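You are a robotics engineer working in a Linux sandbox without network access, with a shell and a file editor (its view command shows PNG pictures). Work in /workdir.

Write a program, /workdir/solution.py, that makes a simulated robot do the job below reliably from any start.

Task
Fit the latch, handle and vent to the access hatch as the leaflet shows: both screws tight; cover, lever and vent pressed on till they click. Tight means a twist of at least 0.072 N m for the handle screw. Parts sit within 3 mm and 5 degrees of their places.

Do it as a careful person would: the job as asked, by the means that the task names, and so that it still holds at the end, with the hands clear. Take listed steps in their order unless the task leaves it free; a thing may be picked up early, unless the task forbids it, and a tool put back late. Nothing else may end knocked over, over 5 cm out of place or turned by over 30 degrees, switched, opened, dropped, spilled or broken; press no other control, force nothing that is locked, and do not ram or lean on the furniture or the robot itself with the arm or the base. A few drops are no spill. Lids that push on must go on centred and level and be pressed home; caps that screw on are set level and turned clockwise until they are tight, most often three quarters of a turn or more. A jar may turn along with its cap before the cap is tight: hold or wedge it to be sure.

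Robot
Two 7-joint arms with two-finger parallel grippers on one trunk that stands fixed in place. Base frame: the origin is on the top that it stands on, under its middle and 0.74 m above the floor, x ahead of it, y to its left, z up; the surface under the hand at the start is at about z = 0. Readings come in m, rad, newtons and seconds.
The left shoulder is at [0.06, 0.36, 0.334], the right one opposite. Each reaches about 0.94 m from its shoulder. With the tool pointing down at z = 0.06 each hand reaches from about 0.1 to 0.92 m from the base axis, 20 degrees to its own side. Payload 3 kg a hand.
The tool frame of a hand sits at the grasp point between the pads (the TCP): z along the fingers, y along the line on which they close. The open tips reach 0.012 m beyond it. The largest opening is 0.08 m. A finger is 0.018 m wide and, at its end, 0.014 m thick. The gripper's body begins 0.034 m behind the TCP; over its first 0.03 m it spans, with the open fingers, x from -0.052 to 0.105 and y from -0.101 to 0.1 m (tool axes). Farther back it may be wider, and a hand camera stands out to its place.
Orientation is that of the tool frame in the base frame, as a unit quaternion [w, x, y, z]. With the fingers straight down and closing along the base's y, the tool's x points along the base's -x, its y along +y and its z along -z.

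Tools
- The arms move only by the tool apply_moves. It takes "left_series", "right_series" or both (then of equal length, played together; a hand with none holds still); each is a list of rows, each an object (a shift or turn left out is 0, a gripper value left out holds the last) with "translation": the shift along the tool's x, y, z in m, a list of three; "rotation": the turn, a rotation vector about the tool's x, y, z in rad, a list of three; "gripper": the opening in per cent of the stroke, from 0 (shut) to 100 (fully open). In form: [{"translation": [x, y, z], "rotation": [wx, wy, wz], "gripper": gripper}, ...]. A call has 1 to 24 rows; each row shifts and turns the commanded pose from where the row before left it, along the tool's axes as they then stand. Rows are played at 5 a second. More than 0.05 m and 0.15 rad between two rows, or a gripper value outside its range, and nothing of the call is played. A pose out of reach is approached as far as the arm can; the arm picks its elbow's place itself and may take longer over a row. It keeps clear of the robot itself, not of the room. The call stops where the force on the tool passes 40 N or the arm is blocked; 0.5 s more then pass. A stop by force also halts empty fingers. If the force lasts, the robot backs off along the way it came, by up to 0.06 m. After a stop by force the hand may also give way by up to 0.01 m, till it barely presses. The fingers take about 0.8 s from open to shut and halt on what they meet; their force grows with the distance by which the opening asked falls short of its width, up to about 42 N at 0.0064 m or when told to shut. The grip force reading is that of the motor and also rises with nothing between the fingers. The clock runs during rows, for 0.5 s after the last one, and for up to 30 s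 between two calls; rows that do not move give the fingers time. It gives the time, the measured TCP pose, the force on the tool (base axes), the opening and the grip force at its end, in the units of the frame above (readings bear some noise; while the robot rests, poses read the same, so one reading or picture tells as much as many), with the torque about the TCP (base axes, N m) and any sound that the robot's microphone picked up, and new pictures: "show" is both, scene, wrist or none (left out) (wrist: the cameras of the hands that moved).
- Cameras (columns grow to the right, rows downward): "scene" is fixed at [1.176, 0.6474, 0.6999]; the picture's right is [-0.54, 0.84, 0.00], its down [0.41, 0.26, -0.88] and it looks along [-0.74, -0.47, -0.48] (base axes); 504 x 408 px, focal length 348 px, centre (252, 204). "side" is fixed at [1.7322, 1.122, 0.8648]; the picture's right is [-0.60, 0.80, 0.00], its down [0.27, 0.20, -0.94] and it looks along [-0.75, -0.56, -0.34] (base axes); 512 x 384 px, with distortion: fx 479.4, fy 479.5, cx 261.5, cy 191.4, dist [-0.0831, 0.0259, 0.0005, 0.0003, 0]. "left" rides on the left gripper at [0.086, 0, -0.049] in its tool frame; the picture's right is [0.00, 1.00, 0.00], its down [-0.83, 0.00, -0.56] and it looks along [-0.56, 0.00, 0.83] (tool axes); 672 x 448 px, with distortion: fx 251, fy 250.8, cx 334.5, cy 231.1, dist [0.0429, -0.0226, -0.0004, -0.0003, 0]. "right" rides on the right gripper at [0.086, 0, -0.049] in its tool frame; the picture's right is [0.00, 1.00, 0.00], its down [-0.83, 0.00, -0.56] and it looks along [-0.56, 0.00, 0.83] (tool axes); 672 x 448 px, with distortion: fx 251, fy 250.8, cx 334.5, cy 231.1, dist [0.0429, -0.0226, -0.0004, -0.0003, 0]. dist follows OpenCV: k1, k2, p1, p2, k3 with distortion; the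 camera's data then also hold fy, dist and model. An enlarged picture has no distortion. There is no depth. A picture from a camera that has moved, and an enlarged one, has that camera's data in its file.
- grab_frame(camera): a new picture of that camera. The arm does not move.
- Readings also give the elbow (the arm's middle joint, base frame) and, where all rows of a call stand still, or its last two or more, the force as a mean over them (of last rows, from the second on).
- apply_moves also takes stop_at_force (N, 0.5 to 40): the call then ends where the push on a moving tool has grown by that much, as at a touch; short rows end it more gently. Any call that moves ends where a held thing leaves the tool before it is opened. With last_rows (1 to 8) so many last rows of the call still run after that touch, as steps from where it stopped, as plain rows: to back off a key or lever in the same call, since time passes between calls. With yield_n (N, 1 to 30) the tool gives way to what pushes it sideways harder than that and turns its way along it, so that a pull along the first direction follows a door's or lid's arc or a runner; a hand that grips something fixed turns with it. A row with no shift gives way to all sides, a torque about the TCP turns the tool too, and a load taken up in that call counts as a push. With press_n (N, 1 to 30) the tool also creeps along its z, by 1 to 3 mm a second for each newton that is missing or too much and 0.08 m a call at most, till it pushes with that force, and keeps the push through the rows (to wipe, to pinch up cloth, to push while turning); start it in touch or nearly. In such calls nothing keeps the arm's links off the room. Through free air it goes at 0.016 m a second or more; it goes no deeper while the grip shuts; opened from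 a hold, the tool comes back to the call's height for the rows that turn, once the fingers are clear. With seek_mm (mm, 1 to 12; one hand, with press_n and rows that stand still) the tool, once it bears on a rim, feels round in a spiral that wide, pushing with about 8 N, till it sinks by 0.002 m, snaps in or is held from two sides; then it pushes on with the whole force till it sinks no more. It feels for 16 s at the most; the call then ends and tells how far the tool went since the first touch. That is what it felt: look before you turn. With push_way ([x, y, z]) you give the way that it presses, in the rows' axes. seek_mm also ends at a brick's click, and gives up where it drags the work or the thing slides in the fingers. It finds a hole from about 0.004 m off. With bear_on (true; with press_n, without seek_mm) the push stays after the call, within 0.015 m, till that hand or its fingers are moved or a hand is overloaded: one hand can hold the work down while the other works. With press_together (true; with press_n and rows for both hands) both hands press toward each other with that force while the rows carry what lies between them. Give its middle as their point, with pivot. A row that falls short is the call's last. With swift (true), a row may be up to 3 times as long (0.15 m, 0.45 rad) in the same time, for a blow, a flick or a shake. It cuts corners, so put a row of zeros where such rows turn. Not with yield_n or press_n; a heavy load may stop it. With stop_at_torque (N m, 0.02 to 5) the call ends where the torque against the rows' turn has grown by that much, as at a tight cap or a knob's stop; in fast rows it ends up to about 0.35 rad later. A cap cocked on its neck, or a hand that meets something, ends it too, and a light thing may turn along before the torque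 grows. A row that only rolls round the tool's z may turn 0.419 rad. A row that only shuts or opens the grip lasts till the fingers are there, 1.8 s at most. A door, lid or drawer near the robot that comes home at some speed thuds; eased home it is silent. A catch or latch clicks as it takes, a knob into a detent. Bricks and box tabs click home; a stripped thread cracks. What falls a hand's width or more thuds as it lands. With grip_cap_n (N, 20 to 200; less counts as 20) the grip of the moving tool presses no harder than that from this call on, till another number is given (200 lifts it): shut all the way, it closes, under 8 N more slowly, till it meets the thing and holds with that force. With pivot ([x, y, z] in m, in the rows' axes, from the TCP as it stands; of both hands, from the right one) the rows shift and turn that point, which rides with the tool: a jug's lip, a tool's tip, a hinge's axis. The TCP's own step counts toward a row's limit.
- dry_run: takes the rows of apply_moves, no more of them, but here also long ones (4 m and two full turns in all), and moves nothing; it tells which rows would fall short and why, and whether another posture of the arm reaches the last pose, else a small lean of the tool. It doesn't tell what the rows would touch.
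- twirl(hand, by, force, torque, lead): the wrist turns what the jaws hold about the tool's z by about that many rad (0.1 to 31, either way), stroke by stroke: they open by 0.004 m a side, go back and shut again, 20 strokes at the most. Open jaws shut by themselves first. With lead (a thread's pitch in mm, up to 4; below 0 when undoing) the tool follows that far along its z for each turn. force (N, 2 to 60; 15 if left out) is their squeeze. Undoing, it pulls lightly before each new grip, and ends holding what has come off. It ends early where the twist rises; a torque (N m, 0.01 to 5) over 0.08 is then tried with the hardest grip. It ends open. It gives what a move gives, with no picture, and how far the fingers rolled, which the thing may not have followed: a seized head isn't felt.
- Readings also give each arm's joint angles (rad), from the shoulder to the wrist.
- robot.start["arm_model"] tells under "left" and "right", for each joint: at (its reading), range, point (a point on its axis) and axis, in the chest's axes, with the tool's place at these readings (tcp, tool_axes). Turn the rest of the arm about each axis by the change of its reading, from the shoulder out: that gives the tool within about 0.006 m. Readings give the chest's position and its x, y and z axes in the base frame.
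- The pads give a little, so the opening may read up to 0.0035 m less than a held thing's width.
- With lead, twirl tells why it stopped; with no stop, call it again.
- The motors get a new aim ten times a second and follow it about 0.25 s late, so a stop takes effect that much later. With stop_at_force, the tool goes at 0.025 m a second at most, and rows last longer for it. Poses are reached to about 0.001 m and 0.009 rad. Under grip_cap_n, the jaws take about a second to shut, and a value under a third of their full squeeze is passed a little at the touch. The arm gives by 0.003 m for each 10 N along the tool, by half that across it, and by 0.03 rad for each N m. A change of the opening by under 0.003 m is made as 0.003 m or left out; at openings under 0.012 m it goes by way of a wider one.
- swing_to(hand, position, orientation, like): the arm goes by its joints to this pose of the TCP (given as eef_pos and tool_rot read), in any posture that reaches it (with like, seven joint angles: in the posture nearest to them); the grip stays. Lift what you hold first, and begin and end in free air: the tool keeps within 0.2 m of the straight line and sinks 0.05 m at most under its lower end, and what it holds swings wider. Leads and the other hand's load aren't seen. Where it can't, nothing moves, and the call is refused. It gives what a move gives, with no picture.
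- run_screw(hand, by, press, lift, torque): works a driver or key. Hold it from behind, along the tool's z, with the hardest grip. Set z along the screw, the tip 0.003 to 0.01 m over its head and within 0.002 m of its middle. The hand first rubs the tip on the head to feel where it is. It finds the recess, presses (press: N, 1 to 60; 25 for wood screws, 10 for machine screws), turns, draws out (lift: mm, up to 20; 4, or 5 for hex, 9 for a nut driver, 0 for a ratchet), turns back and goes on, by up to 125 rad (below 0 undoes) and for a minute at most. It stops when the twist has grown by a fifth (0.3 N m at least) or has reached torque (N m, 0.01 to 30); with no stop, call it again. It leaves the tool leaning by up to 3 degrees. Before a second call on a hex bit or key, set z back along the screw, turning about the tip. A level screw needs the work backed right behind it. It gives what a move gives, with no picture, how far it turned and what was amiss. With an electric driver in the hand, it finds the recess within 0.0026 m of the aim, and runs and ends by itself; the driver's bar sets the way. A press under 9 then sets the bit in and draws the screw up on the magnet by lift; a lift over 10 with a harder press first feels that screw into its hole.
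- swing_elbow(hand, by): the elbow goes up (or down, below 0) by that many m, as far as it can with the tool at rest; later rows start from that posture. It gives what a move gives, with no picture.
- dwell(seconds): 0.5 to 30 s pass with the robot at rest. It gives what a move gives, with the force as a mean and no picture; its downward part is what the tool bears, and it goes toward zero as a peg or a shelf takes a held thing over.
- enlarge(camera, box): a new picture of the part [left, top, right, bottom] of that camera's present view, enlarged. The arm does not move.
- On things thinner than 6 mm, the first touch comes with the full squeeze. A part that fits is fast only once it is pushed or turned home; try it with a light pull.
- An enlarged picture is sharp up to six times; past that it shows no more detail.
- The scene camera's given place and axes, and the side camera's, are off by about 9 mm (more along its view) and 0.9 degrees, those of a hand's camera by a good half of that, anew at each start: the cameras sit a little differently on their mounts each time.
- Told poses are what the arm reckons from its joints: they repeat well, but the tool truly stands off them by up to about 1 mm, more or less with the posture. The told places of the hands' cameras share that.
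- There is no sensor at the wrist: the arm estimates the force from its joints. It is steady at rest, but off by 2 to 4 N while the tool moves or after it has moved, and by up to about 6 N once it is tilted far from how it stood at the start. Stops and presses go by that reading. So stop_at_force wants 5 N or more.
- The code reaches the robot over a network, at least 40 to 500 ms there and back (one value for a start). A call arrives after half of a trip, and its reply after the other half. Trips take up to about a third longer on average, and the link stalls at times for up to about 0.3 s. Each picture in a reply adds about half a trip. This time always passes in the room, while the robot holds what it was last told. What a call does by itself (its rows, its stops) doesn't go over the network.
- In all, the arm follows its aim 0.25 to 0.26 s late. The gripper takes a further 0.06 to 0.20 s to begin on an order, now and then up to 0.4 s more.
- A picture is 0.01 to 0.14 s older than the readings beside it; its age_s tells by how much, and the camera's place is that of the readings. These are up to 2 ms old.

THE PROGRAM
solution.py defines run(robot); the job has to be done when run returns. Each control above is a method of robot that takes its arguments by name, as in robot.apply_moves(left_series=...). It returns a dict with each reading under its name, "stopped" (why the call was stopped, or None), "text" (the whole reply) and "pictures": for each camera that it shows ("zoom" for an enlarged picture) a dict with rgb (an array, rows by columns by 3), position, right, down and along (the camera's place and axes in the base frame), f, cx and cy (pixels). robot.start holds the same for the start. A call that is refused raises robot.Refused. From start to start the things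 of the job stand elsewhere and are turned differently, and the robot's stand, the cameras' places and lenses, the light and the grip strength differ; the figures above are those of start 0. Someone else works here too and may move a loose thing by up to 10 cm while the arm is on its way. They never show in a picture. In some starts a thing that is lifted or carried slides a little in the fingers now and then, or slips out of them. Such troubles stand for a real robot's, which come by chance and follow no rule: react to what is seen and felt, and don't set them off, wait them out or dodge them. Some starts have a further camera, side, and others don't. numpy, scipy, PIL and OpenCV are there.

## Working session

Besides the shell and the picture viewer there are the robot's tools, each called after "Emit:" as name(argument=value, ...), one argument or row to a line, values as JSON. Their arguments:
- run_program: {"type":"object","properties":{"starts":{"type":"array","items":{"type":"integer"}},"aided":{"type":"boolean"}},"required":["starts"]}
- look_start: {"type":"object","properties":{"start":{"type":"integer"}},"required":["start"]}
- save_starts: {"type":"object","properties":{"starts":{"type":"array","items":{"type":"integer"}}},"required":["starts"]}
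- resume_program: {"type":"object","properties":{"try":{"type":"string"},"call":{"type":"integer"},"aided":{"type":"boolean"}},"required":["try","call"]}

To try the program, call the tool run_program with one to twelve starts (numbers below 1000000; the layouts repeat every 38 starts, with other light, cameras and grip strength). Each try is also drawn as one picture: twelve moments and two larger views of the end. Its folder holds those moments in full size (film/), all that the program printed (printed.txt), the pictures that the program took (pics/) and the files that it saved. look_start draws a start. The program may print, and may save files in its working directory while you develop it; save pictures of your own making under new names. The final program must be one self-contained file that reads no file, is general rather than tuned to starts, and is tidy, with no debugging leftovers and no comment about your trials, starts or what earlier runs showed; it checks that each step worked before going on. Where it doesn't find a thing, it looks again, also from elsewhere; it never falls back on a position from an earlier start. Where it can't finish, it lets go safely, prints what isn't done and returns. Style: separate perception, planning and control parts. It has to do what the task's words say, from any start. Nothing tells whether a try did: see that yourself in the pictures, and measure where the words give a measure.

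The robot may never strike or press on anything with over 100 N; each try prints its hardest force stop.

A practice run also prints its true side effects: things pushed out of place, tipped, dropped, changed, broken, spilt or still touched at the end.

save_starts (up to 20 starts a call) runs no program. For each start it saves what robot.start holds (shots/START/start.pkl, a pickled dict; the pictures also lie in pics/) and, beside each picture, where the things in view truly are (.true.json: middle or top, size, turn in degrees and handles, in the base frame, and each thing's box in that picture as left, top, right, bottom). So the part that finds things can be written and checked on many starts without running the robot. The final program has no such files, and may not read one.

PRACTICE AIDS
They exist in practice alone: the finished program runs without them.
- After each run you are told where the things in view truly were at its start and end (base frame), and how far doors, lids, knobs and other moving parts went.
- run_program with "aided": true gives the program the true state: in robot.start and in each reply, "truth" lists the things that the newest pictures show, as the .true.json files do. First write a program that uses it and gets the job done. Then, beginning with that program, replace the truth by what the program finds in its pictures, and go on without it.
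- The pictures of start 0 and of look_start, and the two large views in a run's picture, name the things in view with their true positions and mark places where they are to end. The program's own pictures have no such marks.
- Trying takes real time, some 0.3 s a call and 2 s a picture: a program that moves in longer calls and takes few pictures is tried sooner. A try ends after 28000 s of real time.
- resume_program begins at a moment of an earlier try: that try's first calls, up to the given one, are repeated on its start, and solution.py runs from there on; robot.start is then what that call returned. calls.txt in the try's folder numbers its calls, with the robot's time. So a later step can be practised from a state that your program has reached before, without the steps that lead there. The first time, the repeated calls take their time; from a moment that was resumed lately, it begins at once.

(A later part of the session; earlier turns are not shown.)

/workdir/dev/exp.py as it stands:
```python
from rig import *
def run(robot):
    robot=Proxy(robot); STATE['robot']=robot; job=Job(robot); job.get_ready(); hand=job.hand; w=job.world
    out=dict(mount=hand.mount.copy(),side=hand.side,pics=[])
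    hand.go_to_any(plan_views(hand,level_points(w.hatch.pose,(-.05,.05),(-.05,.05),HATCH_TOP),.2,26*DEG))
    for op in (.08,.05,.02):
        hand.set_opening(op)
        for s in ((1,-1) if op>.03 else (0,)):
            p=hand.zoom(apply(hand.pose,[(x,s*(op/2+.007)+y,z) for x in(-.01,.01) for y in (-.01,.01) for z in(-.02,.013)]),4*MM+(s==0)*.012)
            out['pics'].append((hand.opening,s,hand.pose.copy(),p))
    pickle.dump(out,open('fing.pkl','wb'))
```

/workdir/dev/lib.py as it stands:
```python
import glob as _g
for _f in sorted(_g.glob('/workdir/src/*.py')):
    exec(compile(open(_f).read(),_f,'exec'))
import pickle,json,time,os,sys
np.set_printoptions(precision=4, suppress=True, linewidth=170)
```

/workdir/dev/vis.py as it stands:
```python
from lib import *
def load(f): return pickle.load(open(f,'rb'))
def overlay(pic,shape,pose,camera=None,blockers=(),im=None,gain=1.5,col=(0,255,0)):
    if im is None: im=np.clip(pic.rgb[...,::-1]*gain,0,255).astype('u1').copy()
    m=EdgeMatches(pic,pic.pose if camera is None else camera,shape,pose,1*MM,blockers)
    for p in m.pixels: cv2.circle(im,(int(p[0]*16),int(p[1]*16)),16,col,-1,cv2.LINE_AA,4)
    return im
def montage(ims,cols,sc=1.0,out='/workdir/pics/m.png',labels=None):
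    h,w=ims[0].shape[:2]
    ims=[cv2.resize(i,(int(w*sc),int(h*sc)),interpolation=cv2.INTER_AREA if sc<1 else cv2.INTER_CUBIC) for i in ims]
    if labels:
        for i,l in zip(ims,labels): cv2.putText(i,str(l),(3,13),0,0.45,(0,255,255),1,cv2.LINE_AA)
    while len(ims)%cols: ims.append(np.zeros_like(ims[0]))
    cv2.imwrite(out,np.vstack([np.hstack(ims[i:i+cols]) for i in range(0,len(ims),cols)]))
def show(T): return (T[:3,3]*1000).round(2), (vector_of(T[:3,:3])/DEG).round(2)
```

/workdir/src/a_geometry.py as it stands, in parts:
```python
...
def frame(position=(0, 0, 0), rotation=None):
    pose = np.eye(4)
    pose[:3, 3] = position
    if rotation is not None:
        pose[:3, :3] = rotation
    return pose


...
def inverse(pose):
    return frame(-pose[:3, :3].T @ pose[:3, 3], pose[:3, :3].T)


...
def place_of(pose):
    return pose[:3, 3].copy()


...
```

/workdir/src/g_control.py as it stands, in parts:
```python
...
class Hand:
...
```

View /workdir/pics/m.png

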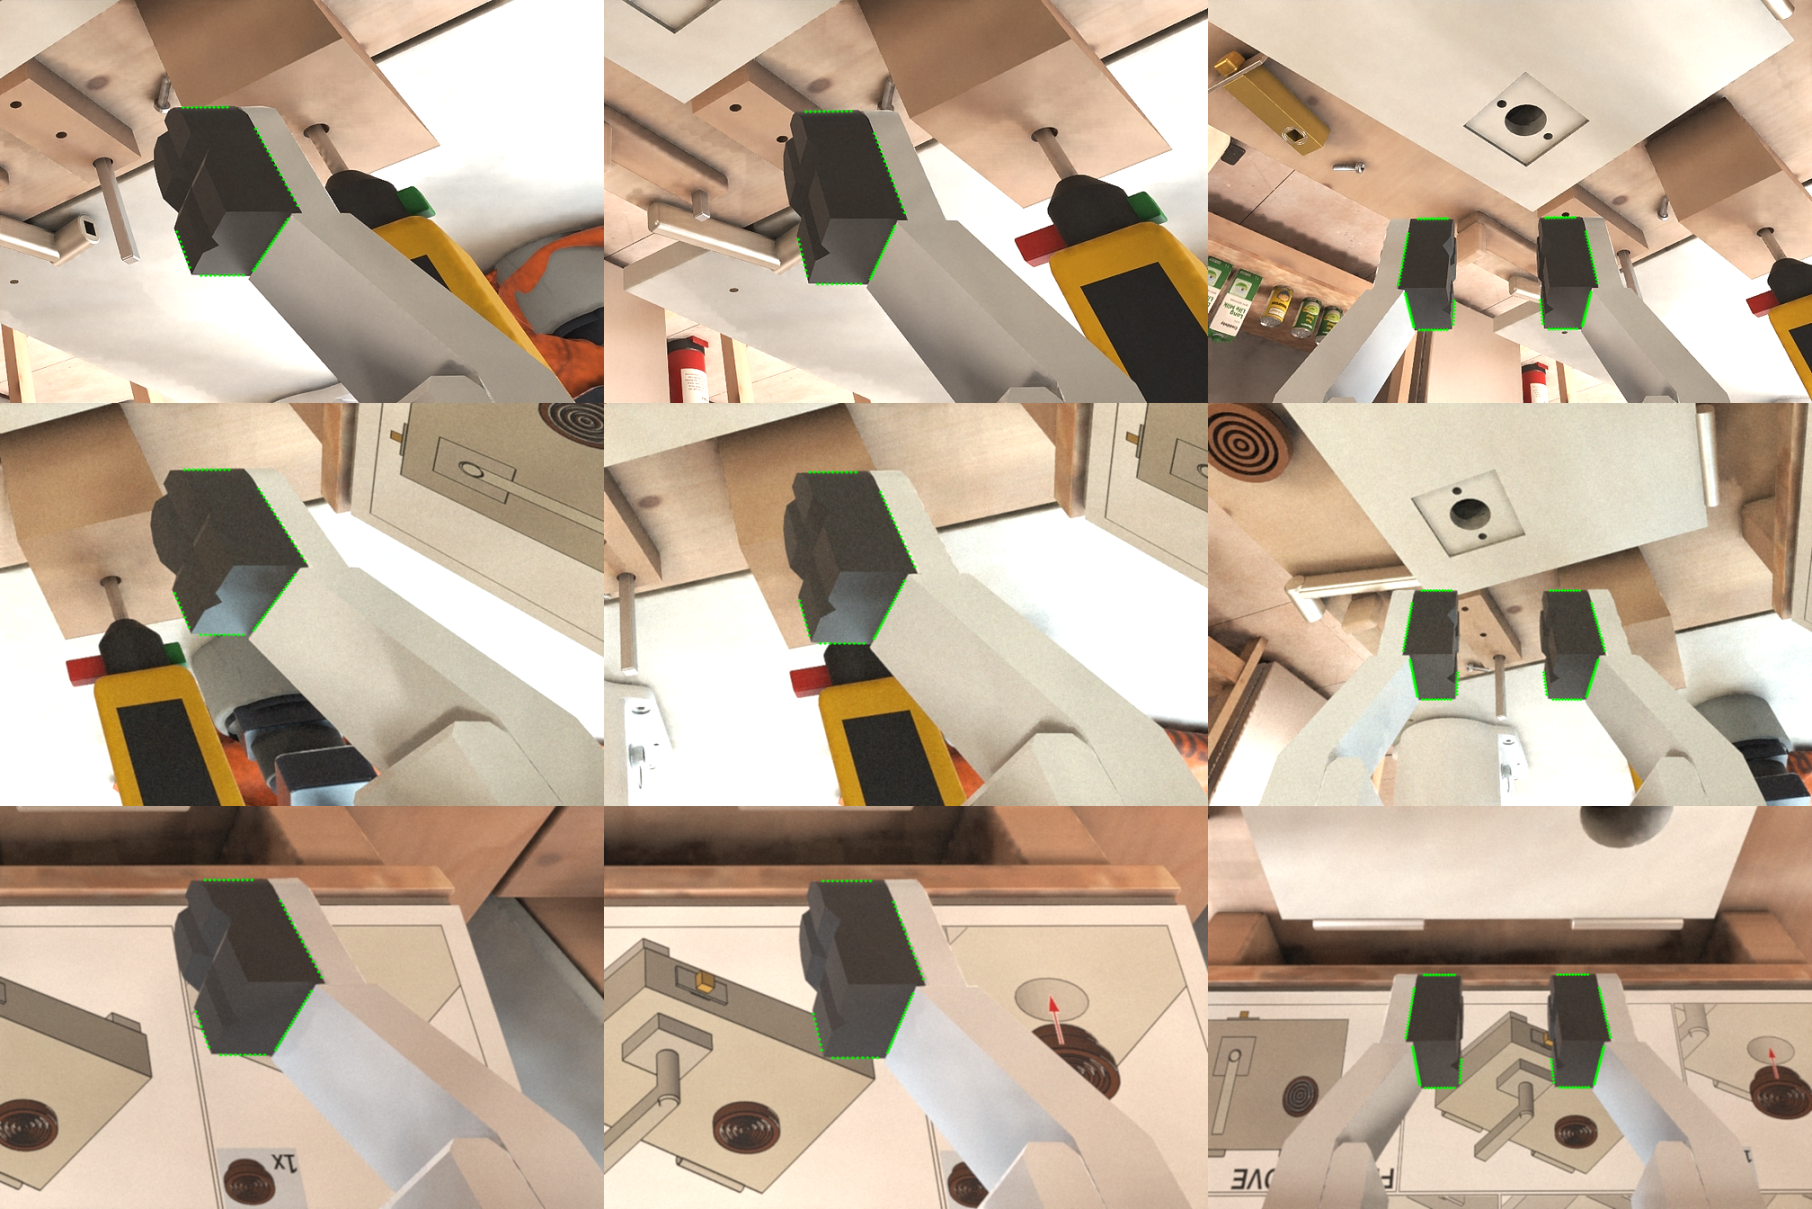

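```bash
cd /workdir/dev; export OMP_NUM_THREADS=1; cat > t46.py <<'E'
from h import *
TM=frame((0.086,0,-0.049),Hand.CAMERA_AXES)
def pose(r,side):
    w,x,y,z=r[side+'_tool_rot']; return frame(r[side+'_eef_pos'],Rotation.from_quat([x,y,z,w]).as_matrix())
def cam(d): return frame(d['position'],Rotation.from_matrix(np.column_stack([d['right'],d['down'],d['along']])).as_matrix())
for run,side in (('030_start84','right'),('030_start90','left'),('030_start93','left')):
    d='/workdir/runs/'+run; f=open(d+'/log.pkl','rb'); L=[]
    while True:
        try: L.append(pickle.load(f))
        except EOFError: break
    Z=[json.load(open(z)) for z in sorted(glob.glob(d+'/pics/*_zoom.json'))]; k=0; last=None; out=[]
    for n,name,kw,r in L:
        if name=='enlarge':
            T=inverse(TM)@inverse(pose(last,side))@cam(Z[k]); k+=1; out.append(np.concatenate(show(T)))
        elif 't' in r: last=r
    out=np.array(out); print(run,'median',np.median(out,0).round(2),'std',out.std(0).round(2))
    for s in('left','right'): print(sorted(glob.glob(d+f'/pics/*_{s}.json'))[0][-14:],json.load(open(sorted(glob.glob(d+f'/pics/*_{s}.json'))[0])))
    print(last[side+'_tool_rot'],last[side+'_eef_pos'],Z[-1])
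o=[]
for s in range(38):
    st=load(f'/workdir/shots/{s}/start.pkl')
    o.append([np.concatenate(show(inverse(TM)@inverse(pose(st,k))@cam(st['pictures'][k]))) for k in('left','right')])
o=np.array(o); print(o.std(0).round(2),o.mean(0).round(2)); print(o[[6,8,16]].round(2))
E
python3 t46.py
```

```text
030_start84 median [-0.5  -0.57 -1.32  0.04 -0.01 -0.04] std [0.69 1.47 0.8  0.11 0.05 0.04]
/000_left.json {'position': [0.4388, -0.0919, 0.3207], 'right': [-0.0011, 1.0, -0.003], 'down': [0.8265, 0.0026, 0.563], 'along': [0.563, -0.0019, -0.8265], 'f': 251.0, 'cx': 334.5, 'cy': 231.1, 'fy': 250.8, 'dist': [0.0429, -0.0226, -0.0004, -0.0003, 0], 'model': 'radial', 'age_s': 0.052}
000_right.json {'position': [0.2504, -0.4073, 0.4134], 'right': [-0.0033, 1.0, -0.0034], 'down': [0.8273, 0.0046, 0.5618], 'along': [0.5618, -0.0009, -0.8273], 'f': 251.0, 'cx': 334.5, 'cy': 231.1, 'fy': 250.8, 'dist': [0.0429, -0.0226, -0.0004, -0.0003, 0], 'model': 'radial', 'age_s': 0.032}
[0.001, -0.707, 0.708, 0.0] [0.5243, -0.4454, 0.1852] {'position': [0.5247, -0.5329, 0.2351], 'right': [-1.0, 0.0015, -0.0015], 'down': [0.0005, 0.8274, 0.5616], 'along': [0.0021, 0.5616, -0.8274], 'f': 442.6, 'cx': 312.3, 'cy': 70.6, 'age_s': 0.025}
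030_start90 median [-0.16  0.16  0.06  0.02  0.03  0.02] std [0.5  0.32 0.3  0.09 0.06 0.08]
/000_left.json {'position': [0.2873, 0.517, 0.389], 'right': [0.0015, 1.0, -0.0005], 'down': [0.8266, -0.0009, 0.5628], 'along': [0.5628, -0.0012, -0.8266], 'f': 251.0, 'cx': 334.5, 'cy': 231.1, 'fy': 250.8, 'dist': [0.0429, -0.0226, -0.0004, -0.0003, 0], 'model': 'radial', 'age_s': 0.048}
000_right.json {'position': [0.5388, 0.0549, 0.3234], 'right': [0.0, 1.0, -0.0002], 'down': [0.8262, 0.0, 0.5634], 'along': [0.5634, -0.0002, -0.8262], 'f': 251.0, 'cx': 334.5, 'cy': 231.1, 'fy': 250.8, 'dist': [0.0429, -0.0226, -0.0004, -0.0003, 0], 'model': 'radial', 'age_s': 0.045}
[0.0, 0.555, 0.832, -0.001] [0.5271, 0.1158, 0.1856] {'position': [0.494, 0.1947, 0.2347], 'right': [0.9233, 0.3839, 0.0002], 'down': [0.3172, -0.7633, 0.5627], 'along': [0.2162, -0.5195, -0.8266], 'f': 502.3, 'cx': 330.6, 'cy': 20.9, 'age_s': 0.028}
030_start93 median [-0.06  0.12 -0.08  0.    0.04  0.  ] std [0.26 0.29 0.2  0.11 0.13 0.07]
/000_left.json {'position': [0.3622, 0.5002, 0.4209], 'right': [-0.0003, 1.0, -0.0017], 'down': [0.8278, 0.0012, 0.5611], 'along': [0.5611, -0.0012, -0.8278], 'f': 251.0, 'cx': 334.5, 'cy': 231.1, 'fy': 250.8, 'dist': [0.0429, -0.0226, -0.0004, -0.0003, 0], 'model': 'radial', 'age_s': 0.044}
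000_right.json {'position': [0.4707, 0.0462, 0.3591], 'right': [-0.0008, 1.0, -0.0018], 'down': [0.8278, 0.0016, 0.561], 'along': [0.561, -0.0011, -0.8278], 'f': 251.0, 'cx': 334.5, 'cy': 231.1, 'fy': 250.8, 'dist': [0.0429, -0.0226, -0.0004, -0.0003, 0], 'model': 'radial', 'age_s': 0.026}
[-0.001, 0.981, -0.195, 0.001] [0.5282, 0.1137, 0.1854] {'position': [0.6075, 0.0809, 0.2347], 'right': [-0.3807, -0.9247, 0.0003], 'down': [-0.7656, 0.3154, 0.5607], 'along': [-0.5185, 0.2132, -0.8281], 'f': 421.6, 'cx': 305.4, 'cy': 87.8, 'age_s': 0.028}
[[0.26 0.2  0.39 0.06 0.05 0.06]
 [1.22 0.89 1.04 0.05 0.05 0.05]] [[ 0.01 -0.    0.05 -0.    0.01 -0.02]
 [-0.01  0.48 -0.43 -0.    0.02 -0.02]]
[[[-0.23 -0.12  0.   -0.08 -0.   -0.04]
  [-0.47  2.09  0.49 -0.03  0.04 -0.08]]

 [[-0.4  -0.3  -0.09 -0.03 -0.02  0.02]
  [ 0.    1.86  0.46  0.03  0.02  0.02]]

 [[ 0.   -0.05 -0.28 -0.    0.03 -0.1 ]
  [-1.23 -0.7  -1.47 -0.06  0.05 -0.08]]]
```

```bash
cd /workdir/dev; export OMP_NUM_THREADS=1; cat > t47.py <<'E'
from h import *
TM=frame((0.086,0,-0.049),Hand.CAMERA_AXES)
def pose(r,side):
    w,x,y,z=r[side+'_tool_rot']; return frame(r[side+'_eef_pos'],Rotation.from_quat([x,y,z,w]).as_matrix())
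def cam(d): return frame(d['position'],Rotation.from_matrix(np.column_stack([d['right'],d['down'],d['along']])).as_matrix())
def series(run,side):
    d='/workdir/runs/'+run; f=open(d+'/log.pkl','rb'); L=[]
    while True:
        try: L.append(pickle.load(f))
        except EOFError: break
    Z=[json.load(open(z)) for z in sorted(glob.glob(d+'/pics/*_zoom.json'))]; k=0; out=[]
    for n,name,kw,r in L:
        if name=='enlarge':
            C=cam(Z[k])@inverse(TM); k+=1; P=pose(last,side); out.append((n,ln,place_of(P),(place_of(C)-place_of(P))/MM,np.array(last[side+'_joint angles']),list(r.keys())))
        elif 't' in r: last,ln=r,name
    return out
if __name__=='__main__':
  for run,side in (('029_start84','right'),('029_start90','left')):
    o=series(run,side); print(o[0][-1])
    for n,ln,p,e,q,_ in o[:34:2]+o[34:70:4]: print(n,ln[:5],(p*1000).round(),e.round(1),q.round(1))
    E=np.array([x[3] for x in o]); print(E.mean(0).round(2),E.std(0).round(2))
    for nm in ('swing_to','apply_moves'): E=np.array([x[3] for x in o if x[1]==nm]); print(nm,E.mean(0).round(2),E.std(0).round(2))
E
python3 t47.py
```

```text
['stopped', 'text', '1.69 times; it has an f, cx and cy of its own']
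14 swing [417. -93. 258.] [ 0.7 -2.   0.8] [ 0.7 -0.1 -0.   2.4 -0.2  1.1 -0.7]
18 swing [ 781. -450.  258.] [ 0.4 -2.1  0.6] [ 0.   0.6 -0.1  1.4 -0.2  1.1 -1.6]
22 swing [ 470. -414.  258.] [ 0.5 -1.8  0.8] [-0.  -0.3 -0.   2.6 -0.3  0.8 -1.4]
27 swing [350. -25. 228.] [ 0.8 -2.   1. ] [ 0.6 -0.2  0.3  2.5  0.1  0.8  1.6]
31 swing [ 752. -360.  228.] [ 0.5 -1.5  1.1] [-0.   0.5  0.   1.6  0.   1.   1.2]
35 swing [ 394. -363.  256.] [ 0.6 -1.8  0.8] [-0.  -0.5 -0.   2.8  0.1  0.9  1.1]
40 swing [ 509. -357.  136.] [ 0.3 -1.9  1.1] [ 0.3  0.1 -0.3  2.6  0.1  0.5  0.8]
44 swing [ 509. -368.  136.] [ 0.5 -1.6  0.7] [ 0.2  0.1 -0.2  2.6  0.   0.5 -1.2]
48 swing [ 696. -375.  125.] [ 0.7 -2.   0.5] [-0.1  0.5  0.1  1.9 -0.1  0.7 -3.1]
55 apply [ 691. -369.  103.] [ 0.6 -1.7  0.9] [ 0.   0.6 -0.1  1.9  0.1  0.7 -2.1]
59 swing [ 595. -277.   97.] [ 0.9 -2.1  0.8] [-0.9  0.7  1.   2.2 -1.   0.8 -3.2]
62 apply [ 595. -277.   46.] [ 0.8 -1.8  1.5] [-0.8  0.8  0.9  2.2 -1.   0.7 -3.1]
79 apply [ 595. -278.   45.] [ 0.7 -2.   1.5] [-0.8  0.8  0.9  2.1 -1.   0.7 -3.2]
84 swing [ 465. -500.  254.] [ 0.5 -1.7  0.6] [-0.5 -0.2  0.2  2.6  0.1  0.8 -1.2]
88 swing [ 613. -281.  258.] [ 0.5 -1.7  0.7] [-0.   0.2  0.2  1.9 -0.2  1.2 -0.5]
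92 swing [ 655. -620.  258.] [ 0.6 -1.8  0.4] [-0.3  0.3 -0.   1.8 -0.3  0.9 -1.8]
97 swing [ 310. -189.  249.] [ 0.4 -1.7  1.1] [-0.1 -0.5  0.8  2.7  0.1  1.3 -0.7]
101 swing [ 570. -289.   96.] [ 0.4 -2.   1.1] [-1.1  0.8  1.2  2.3 -1.1  0.8 -3.2]
117 apply [ 569. -290.   46.] [ 0.7 -2.2  0.8] [-0.9  0.9  1.   2.2 -1.2  0.7 -3.2]
133 swing [ 553. -461.  180.] [ 0.4 -1.8  1.2] [-0.2  0.1 -0.   2.4  0.   0.7  1.4]
145 swing [ 552. -297.   90.] [ 0.8 -1.7  1.3] [ 0.6  0.4 -0.5  2.3  0.1  0.6 -0.9]
164 swing [ 537. -300.   96.] [ 0.7 -1.9  1.2] [-1.   0.7  1.2  2.3 -1.1  1.1 -3.4]
175 apply [ 406. -176.  141.] [ 0.5 -1.9  0.9] [-0.6  0.2  1.1  2.5 -0.3  1.  -3.2]
181 apply [ 478. -402.  125.] [ 1.5 -2.2  0.7] [-0.8  0.2  0.6  2.4  0.1  0.9 -2.7]
195 apply [ 477. -404.  125.] [ 0.6 -1.9  1.2] [-0.8  0.2  0.6  2.4  0.1  0.9 -2.7]
209 apply [ 479. -403.  125.] [ 0.5 -2.   1.1] [-0.8  0.2  0.6  2.4  0.1  0.9 -2.7]
[ 0.6  -1.82  0.94] [0.19 0.19 0.22]
swing_to [ 0.59 -1.82  0.91] [0.18 0.19 0.21]
apply_moves [ 0.61 -1.85  1.04] [0.21 0.18 0.2 ]
['stopped', 'text', '1.97 times; it has an f, cx and cy of its own']
13 swing [245. 214. 250.] [ 0.1 -0.1  0. ] [ 0.4 -0.6  0.4  2.8  0.   1.4 -0.5]
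17 swing [733. 268. 258.] [-0.1 -0.2  0.6] [ 0.2  0.6 -0.   1.4 -0.2  1.3 -0.9]
21 swing [482.  78. 259.] [ 0.3 -0.3 -0.1] [ 0.9  0.1 -0.2  2.1 -0.1  1.1 -0.5]
25 swing [287. 432. 338.] [ 0.1 -0.4 -0.5] [ 0.7 -1.5 -0.7  2.8 -0.7  1.7 -1.5]
29 swing [826. 236. 228.] [-0.1 -0.2 -0.3] [-0.   0.9  0.4  1.  -0.3  1.3 -3.3]
33 swing [575.  22. 229.] [-0.8  0.  -0.3] [ 0.5  0.3  0.1  1.9 -0.   0.9 -2.5]
37 swing [473. 161. 136.] [-0.  -0.3  0.2] [ 0.6  0.1 -0.1  2.5  0.   0.5 -2.7]
41 swing [462. 163. 137.] [ 0.2 -0.1 -0. ] [ 0.7  0.1 -0.2  2.6  0.   0.5  0. ]
45 swing [555. 259. 125.] [-0.4 -0.2 -0. ] [ 0.1  0.2  0.1  2.4 -0.1  0.5 -2.1]
52 apply [548. 259. 103.] [ 0.  -0.1 -0. ] [-0.2  0.3  0.4  2.4 -0.2  0.5 -3. ]
55 swing [466. 280.  96.] [ 0.2 -0.2 -0.2] [ 0.3  0.1 -0.1  2.7  0.   0.3 -1.4]
58 apply [466. 280.  46.] [-0.  -0.3  0.1] [ 0.3  0.3 -0.1  2.6  0.1  0.2 -1.4]
71 swing [438. 240. 109.] [0.1 0.  0.1] [ 0.3  0.  -0.   2.7 -0.   0.4 -0.5]
75 swing [249. 240. 145.] [ 0.  -0.   0.1] [ 1.5 -0.4 -0.8  2.9  2.7 -0.4 -0.1]
82 apply [261. 214. 141.] [ 0.  -0.2 -0.2] [ 1.8 -0.6 -1.2  2.8  2.4 -0.4 -0.4]
86 swing [466. 153. 145.] [0.1 0.1 0. ] [ 1.7  0.2 -1.3  2.6  1.1  0.6  1.1]
89 apply [466. 154. 126.] [ 0.  -0.4  0.1] [ 1.6  0.3 -1.2  2.5  1.2  0.7  1. ]
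98 swing [464. 153. 182.] [ 0.1 -0.   0.2] [ 0.8 -0.  -0.4  2.5 -0.   0.6  0.1]
109 apply [751. 195.  96.] [-0.  -0.1  0.2] [ 0.2  0.8  0.   1.5 -0.   0.8  1.3]
115 apply [464. 152. 111.] [-0.  -0.1  0.2] [-0.3  0.2  0.7  2.6 -0.4  0.4  1. ]
128 swing [679. 264. 112.] [ 0.  -0.1  0.1] [ 0.3  0.5 -0.1  1.9  0.1  0.7  0.9]
138 swing [465. 152. 130.] [ 0.3  0.3 -0. ] [-0.3  0.2  0.8  2.5 -0.2  0.5  0.6]
150 swing [466. 155. 150.] [ 0.  -0.2  0. ] [ 0.3  0.1  0.2  2.6 -0.   0.5 -1.1]
161 apply [736. 284.  93.] [ 0.4 -0.2  0.1] [ 0.1  0.7  0.   1.7 -0.1  0.8 -1.3]
175 swing [600. 176. 109.] [ 0.  -0.2 -0.3] [-0.9  1.1  1.1  1.9 -0.3  1.  -1.8]
186 apply [455. 152.  94.] [ 0.1 -0.1  0.1] [0.3 0.4 0.1 2.1 0.2 1.2 0.3]
[ 0.03 -0.12 -0.02] [0.19 0.24 0.25]
swing_to [ 0.04 -0.11 -0.02] [0.2  0.25 0.26]
apply_moves [-0.   -0.2   0.01] [0.17 0.16 0.19]
```

```bash
cd /workdir; ls; wc -l src/*.py; printf 'from rig import *\ndef run(robot): go(robot)\n' > dev/exp.py; cat solution.py; cat dev/rig.py
```

```text
dev
mont.py
pics
runs
shots
solution.py
src
start0
stub.py
summ.py
summ.txt
   127 src/a_geometry.py
    99 src/b_models.py
   186 src/b_parts.py
   246 src/c_perception.py
   336 src/c_search.py
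   109 src/d_kinematics.py
   286 src/e_planning.py
   216 src/f_choices.py
   291 src/f_moves.py
   150 src/g_control.py
   260 src/h_sight.py
   171 src/i_handling.py
   318 src/j_job.py
  2795 total
import sys
sys.path.insert(0,'/workdir/dev')
exec(open('/workdir/dev/exp.py').read())
# dev harness around the real job: logging, overlays, checkpoints
import lib
from h import *
STATE=dict(k=0,robot=None)
def f1(v): return '['+' '.join('%.1f'%x for x in v)+']'
def dshow(T): a,b=show(T); return f1(a)+f1(b)
import builtins
def both(*a,**k):
    with open('log.txt','a') as o: builtins.print(*a,file=o)
    if a[0].startswith(('Trouble','GAVE','END','Not done','Done')): builtins.print(*(str(x)[:110].replace('Trouble while trying to ','T ') for x in a))
import h
lib.print=h.print=print=both
def log(*a): print('  #%d t%.0f'%(STATE['robot'].n,STATE['robot'].last['t']),*a)
_bf=lib.best_fit
def bf(pictures,shape,poses,sp,reach,blockers,restarts=0,pivot=None,worth="merit"):
    f=_bf(pictures,shape,poses,sp,reach,blockers,restarts,pivot,worth); fr=sys._getframe(1); who=fr.f_code.co_name
    if who=='match': who=fr.f_back.f_code.co_name
    if who=='best_of': who='measure_load'
    if who!='search_part':
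        name=[k.name for k in vars(lib).values() if isinstance(k,Kind) and k.shape is shape]; name=name[0] if name else 'plate'; STATE['k']+=1
        mid=apply(poses[0],shape.corners().mean(0)); P=frame(mid,pivot[:3,:3] if who=='measure_load' else None)
        log(f"{STATE['k']} {who} {name} s{f.score:.2f} sh{f.share:.2f} d",dshow(inverse(P)@f.pose@inverse(poses[0])@P))
        os.makedirs('my',exist_ok=True); ps=f.pictures[-2:]
        cv2.imwrite(f"my/{STATE['k']:03d}_{who}_{name}.jpg",np.hstack([overlay(p,shape,f.pose,f.camera(f.pictures.index(p)),blockers,gain=1.3) for p in ps]))
    return f
lib.best_fit=bf
def wrap_method(cls,name,before=None,after=None):
    f=getattr(cls,name)
    def g(self,*a,**k):
        if before: before(self,*a,**k)
        r=f(self,*a,**k)
        if after: after(self,r,*a,**k)
        return r
    setattr(cls,name,g)
lean=lambda T:np.arccos(min(1,-T[2,2]))/DEG
wrap_method(Handling,'take',lambda s,t,r:log('TAKE',t.name,'lean %.0f'%lean(r.tool),'open %.0f'%(r.opening/MM),'nudged'*r.is_nudged,'tcp',f1(place_of(inverse(r.held))/MM)),lambda s,_,t,r:log('gap %.1f'%(s.hand.opening/MM)))
wrap_method(Handling,'let_go',lambda s,*a:log('LETGO',s.held.name,'lean %.0f'%lean(s.hand.pose),'F',f1(s.hand.force),'at',dshow(inverse(s.world.hatch.pose)@s.hand.pose@s.hand.load[1])))
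wrap_method(Handling,'drag_hatch',lambda s,g:log('DRAG',dshow(inverse(s.world.bench)@s.world.hatch.pose),'->',dshow(inverse(s.world.bench)@g)))
wrap_method(Handling,'make_way',lambda s,p,at_seat:log('MAKEWAY',p.name,at_seat))
wrap_method(Handling,'park',lambda s,p,k:log('PARK',p.name))
wrap_method(Sight,'survey',None,lambda s,_:log('SURVEY',s.hand.side,'mount',dshow(s.hand.mount),'missing',[p.name for p in s.world.parts if p.pose is None]))
def rd(s,r,reply):
    if STATE['robot'] is None: return
    e=' | '.join(l for l in extra(reply).split(' | ') if l and not l.startswith(('stopped','the call','Enlarged','stops so far'))) if 'text' in reply else ''
    if reply.get('stopped') or e and reply is not s.robot.start: log('REPLY',(reply.get('stopped') or '').replace('stopped in ','').replace('the force on the tool changed by as much','touch')[:60],e[:330],'z %.1f'%(s.pose[2,3]/MM),'F',f1(s.force))
wrap_method(Hand,'read',None,rd)
def go(robot,ck=None,upto=None,patch=None):
    robot=Proxy(robot); t0=time.time()
    if ck: job,first,STATE['k']=restore(ck,robot)
    else: job,first=Job(robot),0
    STATE['robot']=robot
    if patch: patch(job)
    for i,(name,step) in list(enumerate(job.steps()))[first:upto]:
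        print('STEP',i,name,'real %.0f'%(time.time()-t0))
        if not job.insist(name,step): print('GAVE UP',name); break
        checkpoint(str(i+1),robot,(job,i+1,STATE['k']))
    job.insist('get clear',job.withdraw)
    print('END real %.0f'%(time.time()-t0),'calls',robot.n,'t',robot.last['t'])
    return job
```

```bash
cd /workdir; cat src/a_geometry.py src/g_control.py
```

```text
"""Fits the latch, handle and vent to the access hatch, in the order of the leaflet.

The file has five parts: geometry, models, perception, planning and control, followed by the job.
Lengths are in metres, angles in radians, and poses are 4 x 4 matrices.
"""
import collections
import contextlib
import functools
import itertools
import math
import operator

import cv2
import numpy as np
from scipy import ndimage
from scipy.sparse import csgraph
from scipy.spatial.transform import Rotation

MM = 0.001
DEG = math.pi / 180
EX, EY, EZ = np.eye(3)


# ======================================================================================
# Geometry
# ======================================================================================

def unit(v):
    v = np.asarray(v, float)
    return v / np.maximum(np.linalg.norm(v, axis=-1, keepdims=True), 1e-12)


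def skew(v):
    return np.array([[0, -v[2], v[1]], [v[2], 0, -v[0]], [-v[1], v[0], 0]])


def rotations(axis, angles):
    """Rotation matrices about one axis, for an array of angles."""
    k = skew(axis)
    angles = np.asarray(angles, float)[..., None, None]
    return np.eye(3) + np.sin(angles) * k + (1 - np.cos(angles)) * (k @ k)


def rotation_of(vector):
    angle = float(np.linalg.norm(vector))
    return rotations(np.asarray(vector) / angle, angle) if angle > 1e-12 else np.eye(3)


def vector_of(rotation):
    return Rotation.from_matrix(rotation).as_rotvec()


def frame(position=(0, 0, 0), rotation=None):
    pose = np.eye(4)
    pose[:3, 3] = position
    if rotation is not None:
        pose[:3, :3] = rotation
    return pose


def shift(x=0.0, y=0.0, z=0.0):
    return frame((x, y, z))


def turn(axis, angle):
    return frame(rotation=rotations(axis, angle))


def flat(x, y, z, yaw):
    return frame((x, y, z), rotations(EZ, yaw))


def inverse(pose):
    return frame(-pose[:3, :3].T @ pose[:3, 3], pose[:3, :3].T)


def rigid(pose):
    """The pose without the rounding errors that products pile up."""
    return frame(pose[:3, 3], Rotation.from_matrix(pose[:3, :3]).as_matrix())


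def moved(pose, offset):
    """The pose shifted along the axes that it is given in."""
    return frame(pose[:3, 3] + offset, pose[:3, :3])


def apply(pose, points):
    return np.asarray(points, float) @ pose[:3, :3].T + pose[:3, 3]


def place_of(pose):
    return pose[:3, 3].copy()


def yaw_of(pose):
    return math.atan2(pose[1, 0], pose[0, 0])


def wrap(angle):
    return (angle + math.pi) % (2 * math.pi) - math.pi


def bearing(azimuth, slant):
    """The direction that leans from straight up toward the azimuth."""
    return np.array([math.sin(slant) * math.cos(azimuth), math.sin(slant) * math.sin(azimuth), math.cos(slant)])


def angle_between(a, b):
    return math.acos(float(np.clip(unit(a) @ unit(b), -1, 1)))


def difference(a, b):
    """Distance and angle between two poses."""
    cosine = (np.trace(a[:3, :3].T @ b[:3, :3]) - 1) / 2
    return float(np.linalg.norm(a[:3, 3] - b[:3, 3])), math.acos(float(np.clip(cosine, -1, 1)))


def blend(a, b, share):
    step = vector_of(a[:3, :3].T @ b[:3, :3]) * share
    return frame(a[:3, 3] + (b[:3, 3] - a[:3, 3]) * share, a[:3, :3] @ rotation_of(step))


def axes_from(z, y):
    """The rotation whose z axis is z and whose y axis is as near to y as it can be."""
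    z = unit(z)
    x = unit(np.cross(y, z))
    return np.column_stack([x, np.cross(z, x), z])


# ======================================================================================
# Control: one arm with its gripper and camera
# ======================================================================================

class Hand:
    FULL_OPENING = 0.08
    CAMERA_AXES = axes_from((-0.5623, 0, 0.8269), (-0.8269, 0, -0.5623))

    def __init__(self, robot, side, world):
        self.robot, self.side, self.world = robot, side, world
        self.arm = Arm(robot.start, side)
        self.load = None
        self.read(robot.start)
        self.aim = self.pose
        first = robot.start["pictures"][side]
        self.lens = Picture(first)
        self.told_mount = frame(apply(inverse(self.pose), first["position"]), self.CAMERA_AXES)
        self.mount = np.eye(4)

    def read(self, reply):
        w, x, y, z = reply[f"{self.side}_tool_rot"]
        self.pose = frame(reply[f"{self.side}_eef_pos"], Rotation.from_quat([x, y, z, w]).as_matrix())
        self.joints = np.array(reply[f"{self.side}_joint angles"])
        self.opening = reply[f"{self.side}_finger_gap"]
        self.force = np.array(reply[f"{self.side}_wrist_force"])
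        self.world.sounds += reply.get("heard") or ""
        centres = self.arm.spheres(self.arm.links(self.joints[None]))[0]
        self.world.arms[self.side] = ([(True, frame(c), np.full(3, r + 0.02)) for c, r in zip(centres, self.arm.radii)]
                                      + [(False, self.pose @ shift(0.025, 0, -0.08), np.array([0.11, 0.13, 0.12]))])
        return reply

    def space(self, opening=None, without=()):
        return Space(self.world, self.arm, self.opening if opening is None else opening, self.load, without)

    def go(self, pose, *onward, posture=None, without=()):
        """Swings through free air to the pose, in a posture from which it can glide through the onward ones."""
        if posture is None:
            posture = self.space(without=without).best_posture(self.joints, pose, *onward)[0]
        route = None if posture is None else self.space().route(self.joints, posture)
        if route is None:
            raise Unreachable("there is no free way for the arm")
        for joints in route[:-1]:
            self.swing(self.arm.forward(joints), joints)
        self.swing(pose, route[-1])

    def go_to_any(self, options):
        """Goes to the start of the first of the options (cost, poses, posture) that it can get to."""
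        for _, poses, posture in options:
            with contextlib.suppress(Unreachable):
                self.go(poses[0], posture=posture)
                return poses
        raise Unreachable("the arm can't reach the place")

    def swing(self, pose, joints, halvings=1):
        """Goes by the joints. A swing that is refused is split, and in the end made along straight lines."""
        x, y, z, w = Rotation.from_matrix(pose[:3, :3]).as_quat()
        try:
            self.settle(pose, self.read(self.robot.swing_to(hand=self.side, position=pose[:3, 3].tolist(),
                                                            orientation=[w, x, y, z], like=joints.tolist())))
        except self.robot.Refused:
            between = np.linspace(self.joints, joints, 7)[1:-1]
            if halvings:
                self.swing(self.arm.forward(between[2]), between[2], halvings - 1)
                self.swing(pose, joints, halvings - 1)
            else:
                self.glide(*map(self.arm.forward, between), pose, step=20 * MM)
        if self.aim is not pose and difference(self.aim, pose)[0] > 0.1 * MM:
            raise Unreachable("the arm did not get to where it was sent")

    def settle(self, wanted, reply):
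        """Keeps track of the pose that the motors aim at, and of whether the load is still there."""
        distance, angle = difference(self.pose, wanted)
        give = 8 * MM + 0.4 * MM * np.linalg.norm(self.force)
        self.aim = self.pose if reply["stopped"] or distance > give or angle > 0.1 else wanted
        if self.load is not None and (self.opening < 1 * MM or "left the" in (reply["stopped"] or "")):
            name, self.load = self.load[0].name, None
            raise Trouble(f"the {name} slipped out of the fingers")

    def play(self, rows, **options):
        return self.read(self.robot.apply_moves(**{f"{self.side}_series": rows}, **options))

    def glide(self, *poses, step=15 * MM, **options):
        """Moves along straight lines through the poses, by at most a step per row. Tells how far short it ended."""
        path = [self.aim]
        for pose in poses:
            distance, angle = difference(path[-1], pose)
            count = max(1, math.ceil(max(distance / step, angle / min(8 * step, 0.14))))
            path += [blend(path[-1], pose, (i + 1) / count) for i in range(count)]
        for first in range(0, len(path) - 1, 24):
            part = path[first:first + 25]
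            steps = [inverse(a) @ b for a, b in zip(part, part[1:])]
            reply = self.play([{"translation": s[:3, 3].tolist(), "rotation": vector_of(s[:3, :3]).tolist()}
                               for s in steps], **options)
            self.settle(part[-1], reply)
            if self.aim is not part[-1]:
                break
        return difference(self.pose, poses[-1])[0]

    def feel_along(self, *poses, force=8, step=4 * MM):
        """Glides till it meets something. A stop that does not come again at the same place was no touch."""
        poses, before = list(poses), np.inf
        while True:
            short = self.glide(poses[0], step=step, stop_at_force=force)
            if short < 1.5 * MM and len(poses) > 1:
                poses, before = poses[1:], np.inf
            elif short < 1.5 * MM or before - short < 2 * MM:
                return difference(self.pose, poses[-1])[0]
            else:
                before = short
                self.glide(blend(self.pose, poses[0], -3 * MM / short))

    def get_clear(self):
        """Lifts the hand into free air."""
        lifted = self.space().lifted(self.aim)
        if lifted is not None and difference(lifted, self.aim)[0] > 1 * MM:
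            self.glide(lifted, step=8 * MM)

    def set_opening(self, opening):
        if abs(opening - self.opening) > 1.5 * MM:
            self.play([{"gripper": float(np.clip(100 * opening / self.FULL_OPENING, 0, 100))}])

    def open_wide(self, *places):
        """Takes the empty fingers out of the camera's view, if there is room for that here and at the places."""
        has_room = self.load is None and self.space(self.FULL_OPENING).gaps([self.pose, *places]).min() > 8 * MM
        if has_room:
            self.set_opening(self.FULL_OPENING)
        return has_room

    def grip(self, force):
        self.play([{"gripper": 0}], grip_cap_n=force)

    def zoom(self, points, margin=0.0, is_of_load=False):
        """An enlarged picture of the part of the view that holds the points."""
        pixels, depth = self.lens.project(np.array(points), self.pose @ self.told_mount @ self.mount)
        low, high = np.clip([pixels.min(0), pixels.max(0)], 0, self.lens.size)
        half = (high - low) / 2 + margin * self.lens.focal / depth.min()
        half = self.lens.size / 2 * np.clip((2 * half / self.lens.size).max(), 1 / 6, 1)
        middle = np.clip((low + high) / 2, half, self.lens.size - half)
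        reply = self.robot.enlarge(camera=self.side, box=[*(middle - half).tolist(), *(middle + half).tolist()])
        picture = Picture(reply["pictures"]["zoom"], self.mount)
        self.pose = picture.told @ inverse(self.told_mount)
        picture.in_the_way = hand_shape(self.opening).placed(self.pose)[:9]
        if self.load is not None and not is_of_load:
            picture.in_the_way += self.load[0].shape.placed(self.pose @ self.load[1])
        return picture

    def wide_picture(self):
        return Picture(self.robot.grab_frame(camera=self.side)["pictures"][self.side])
```

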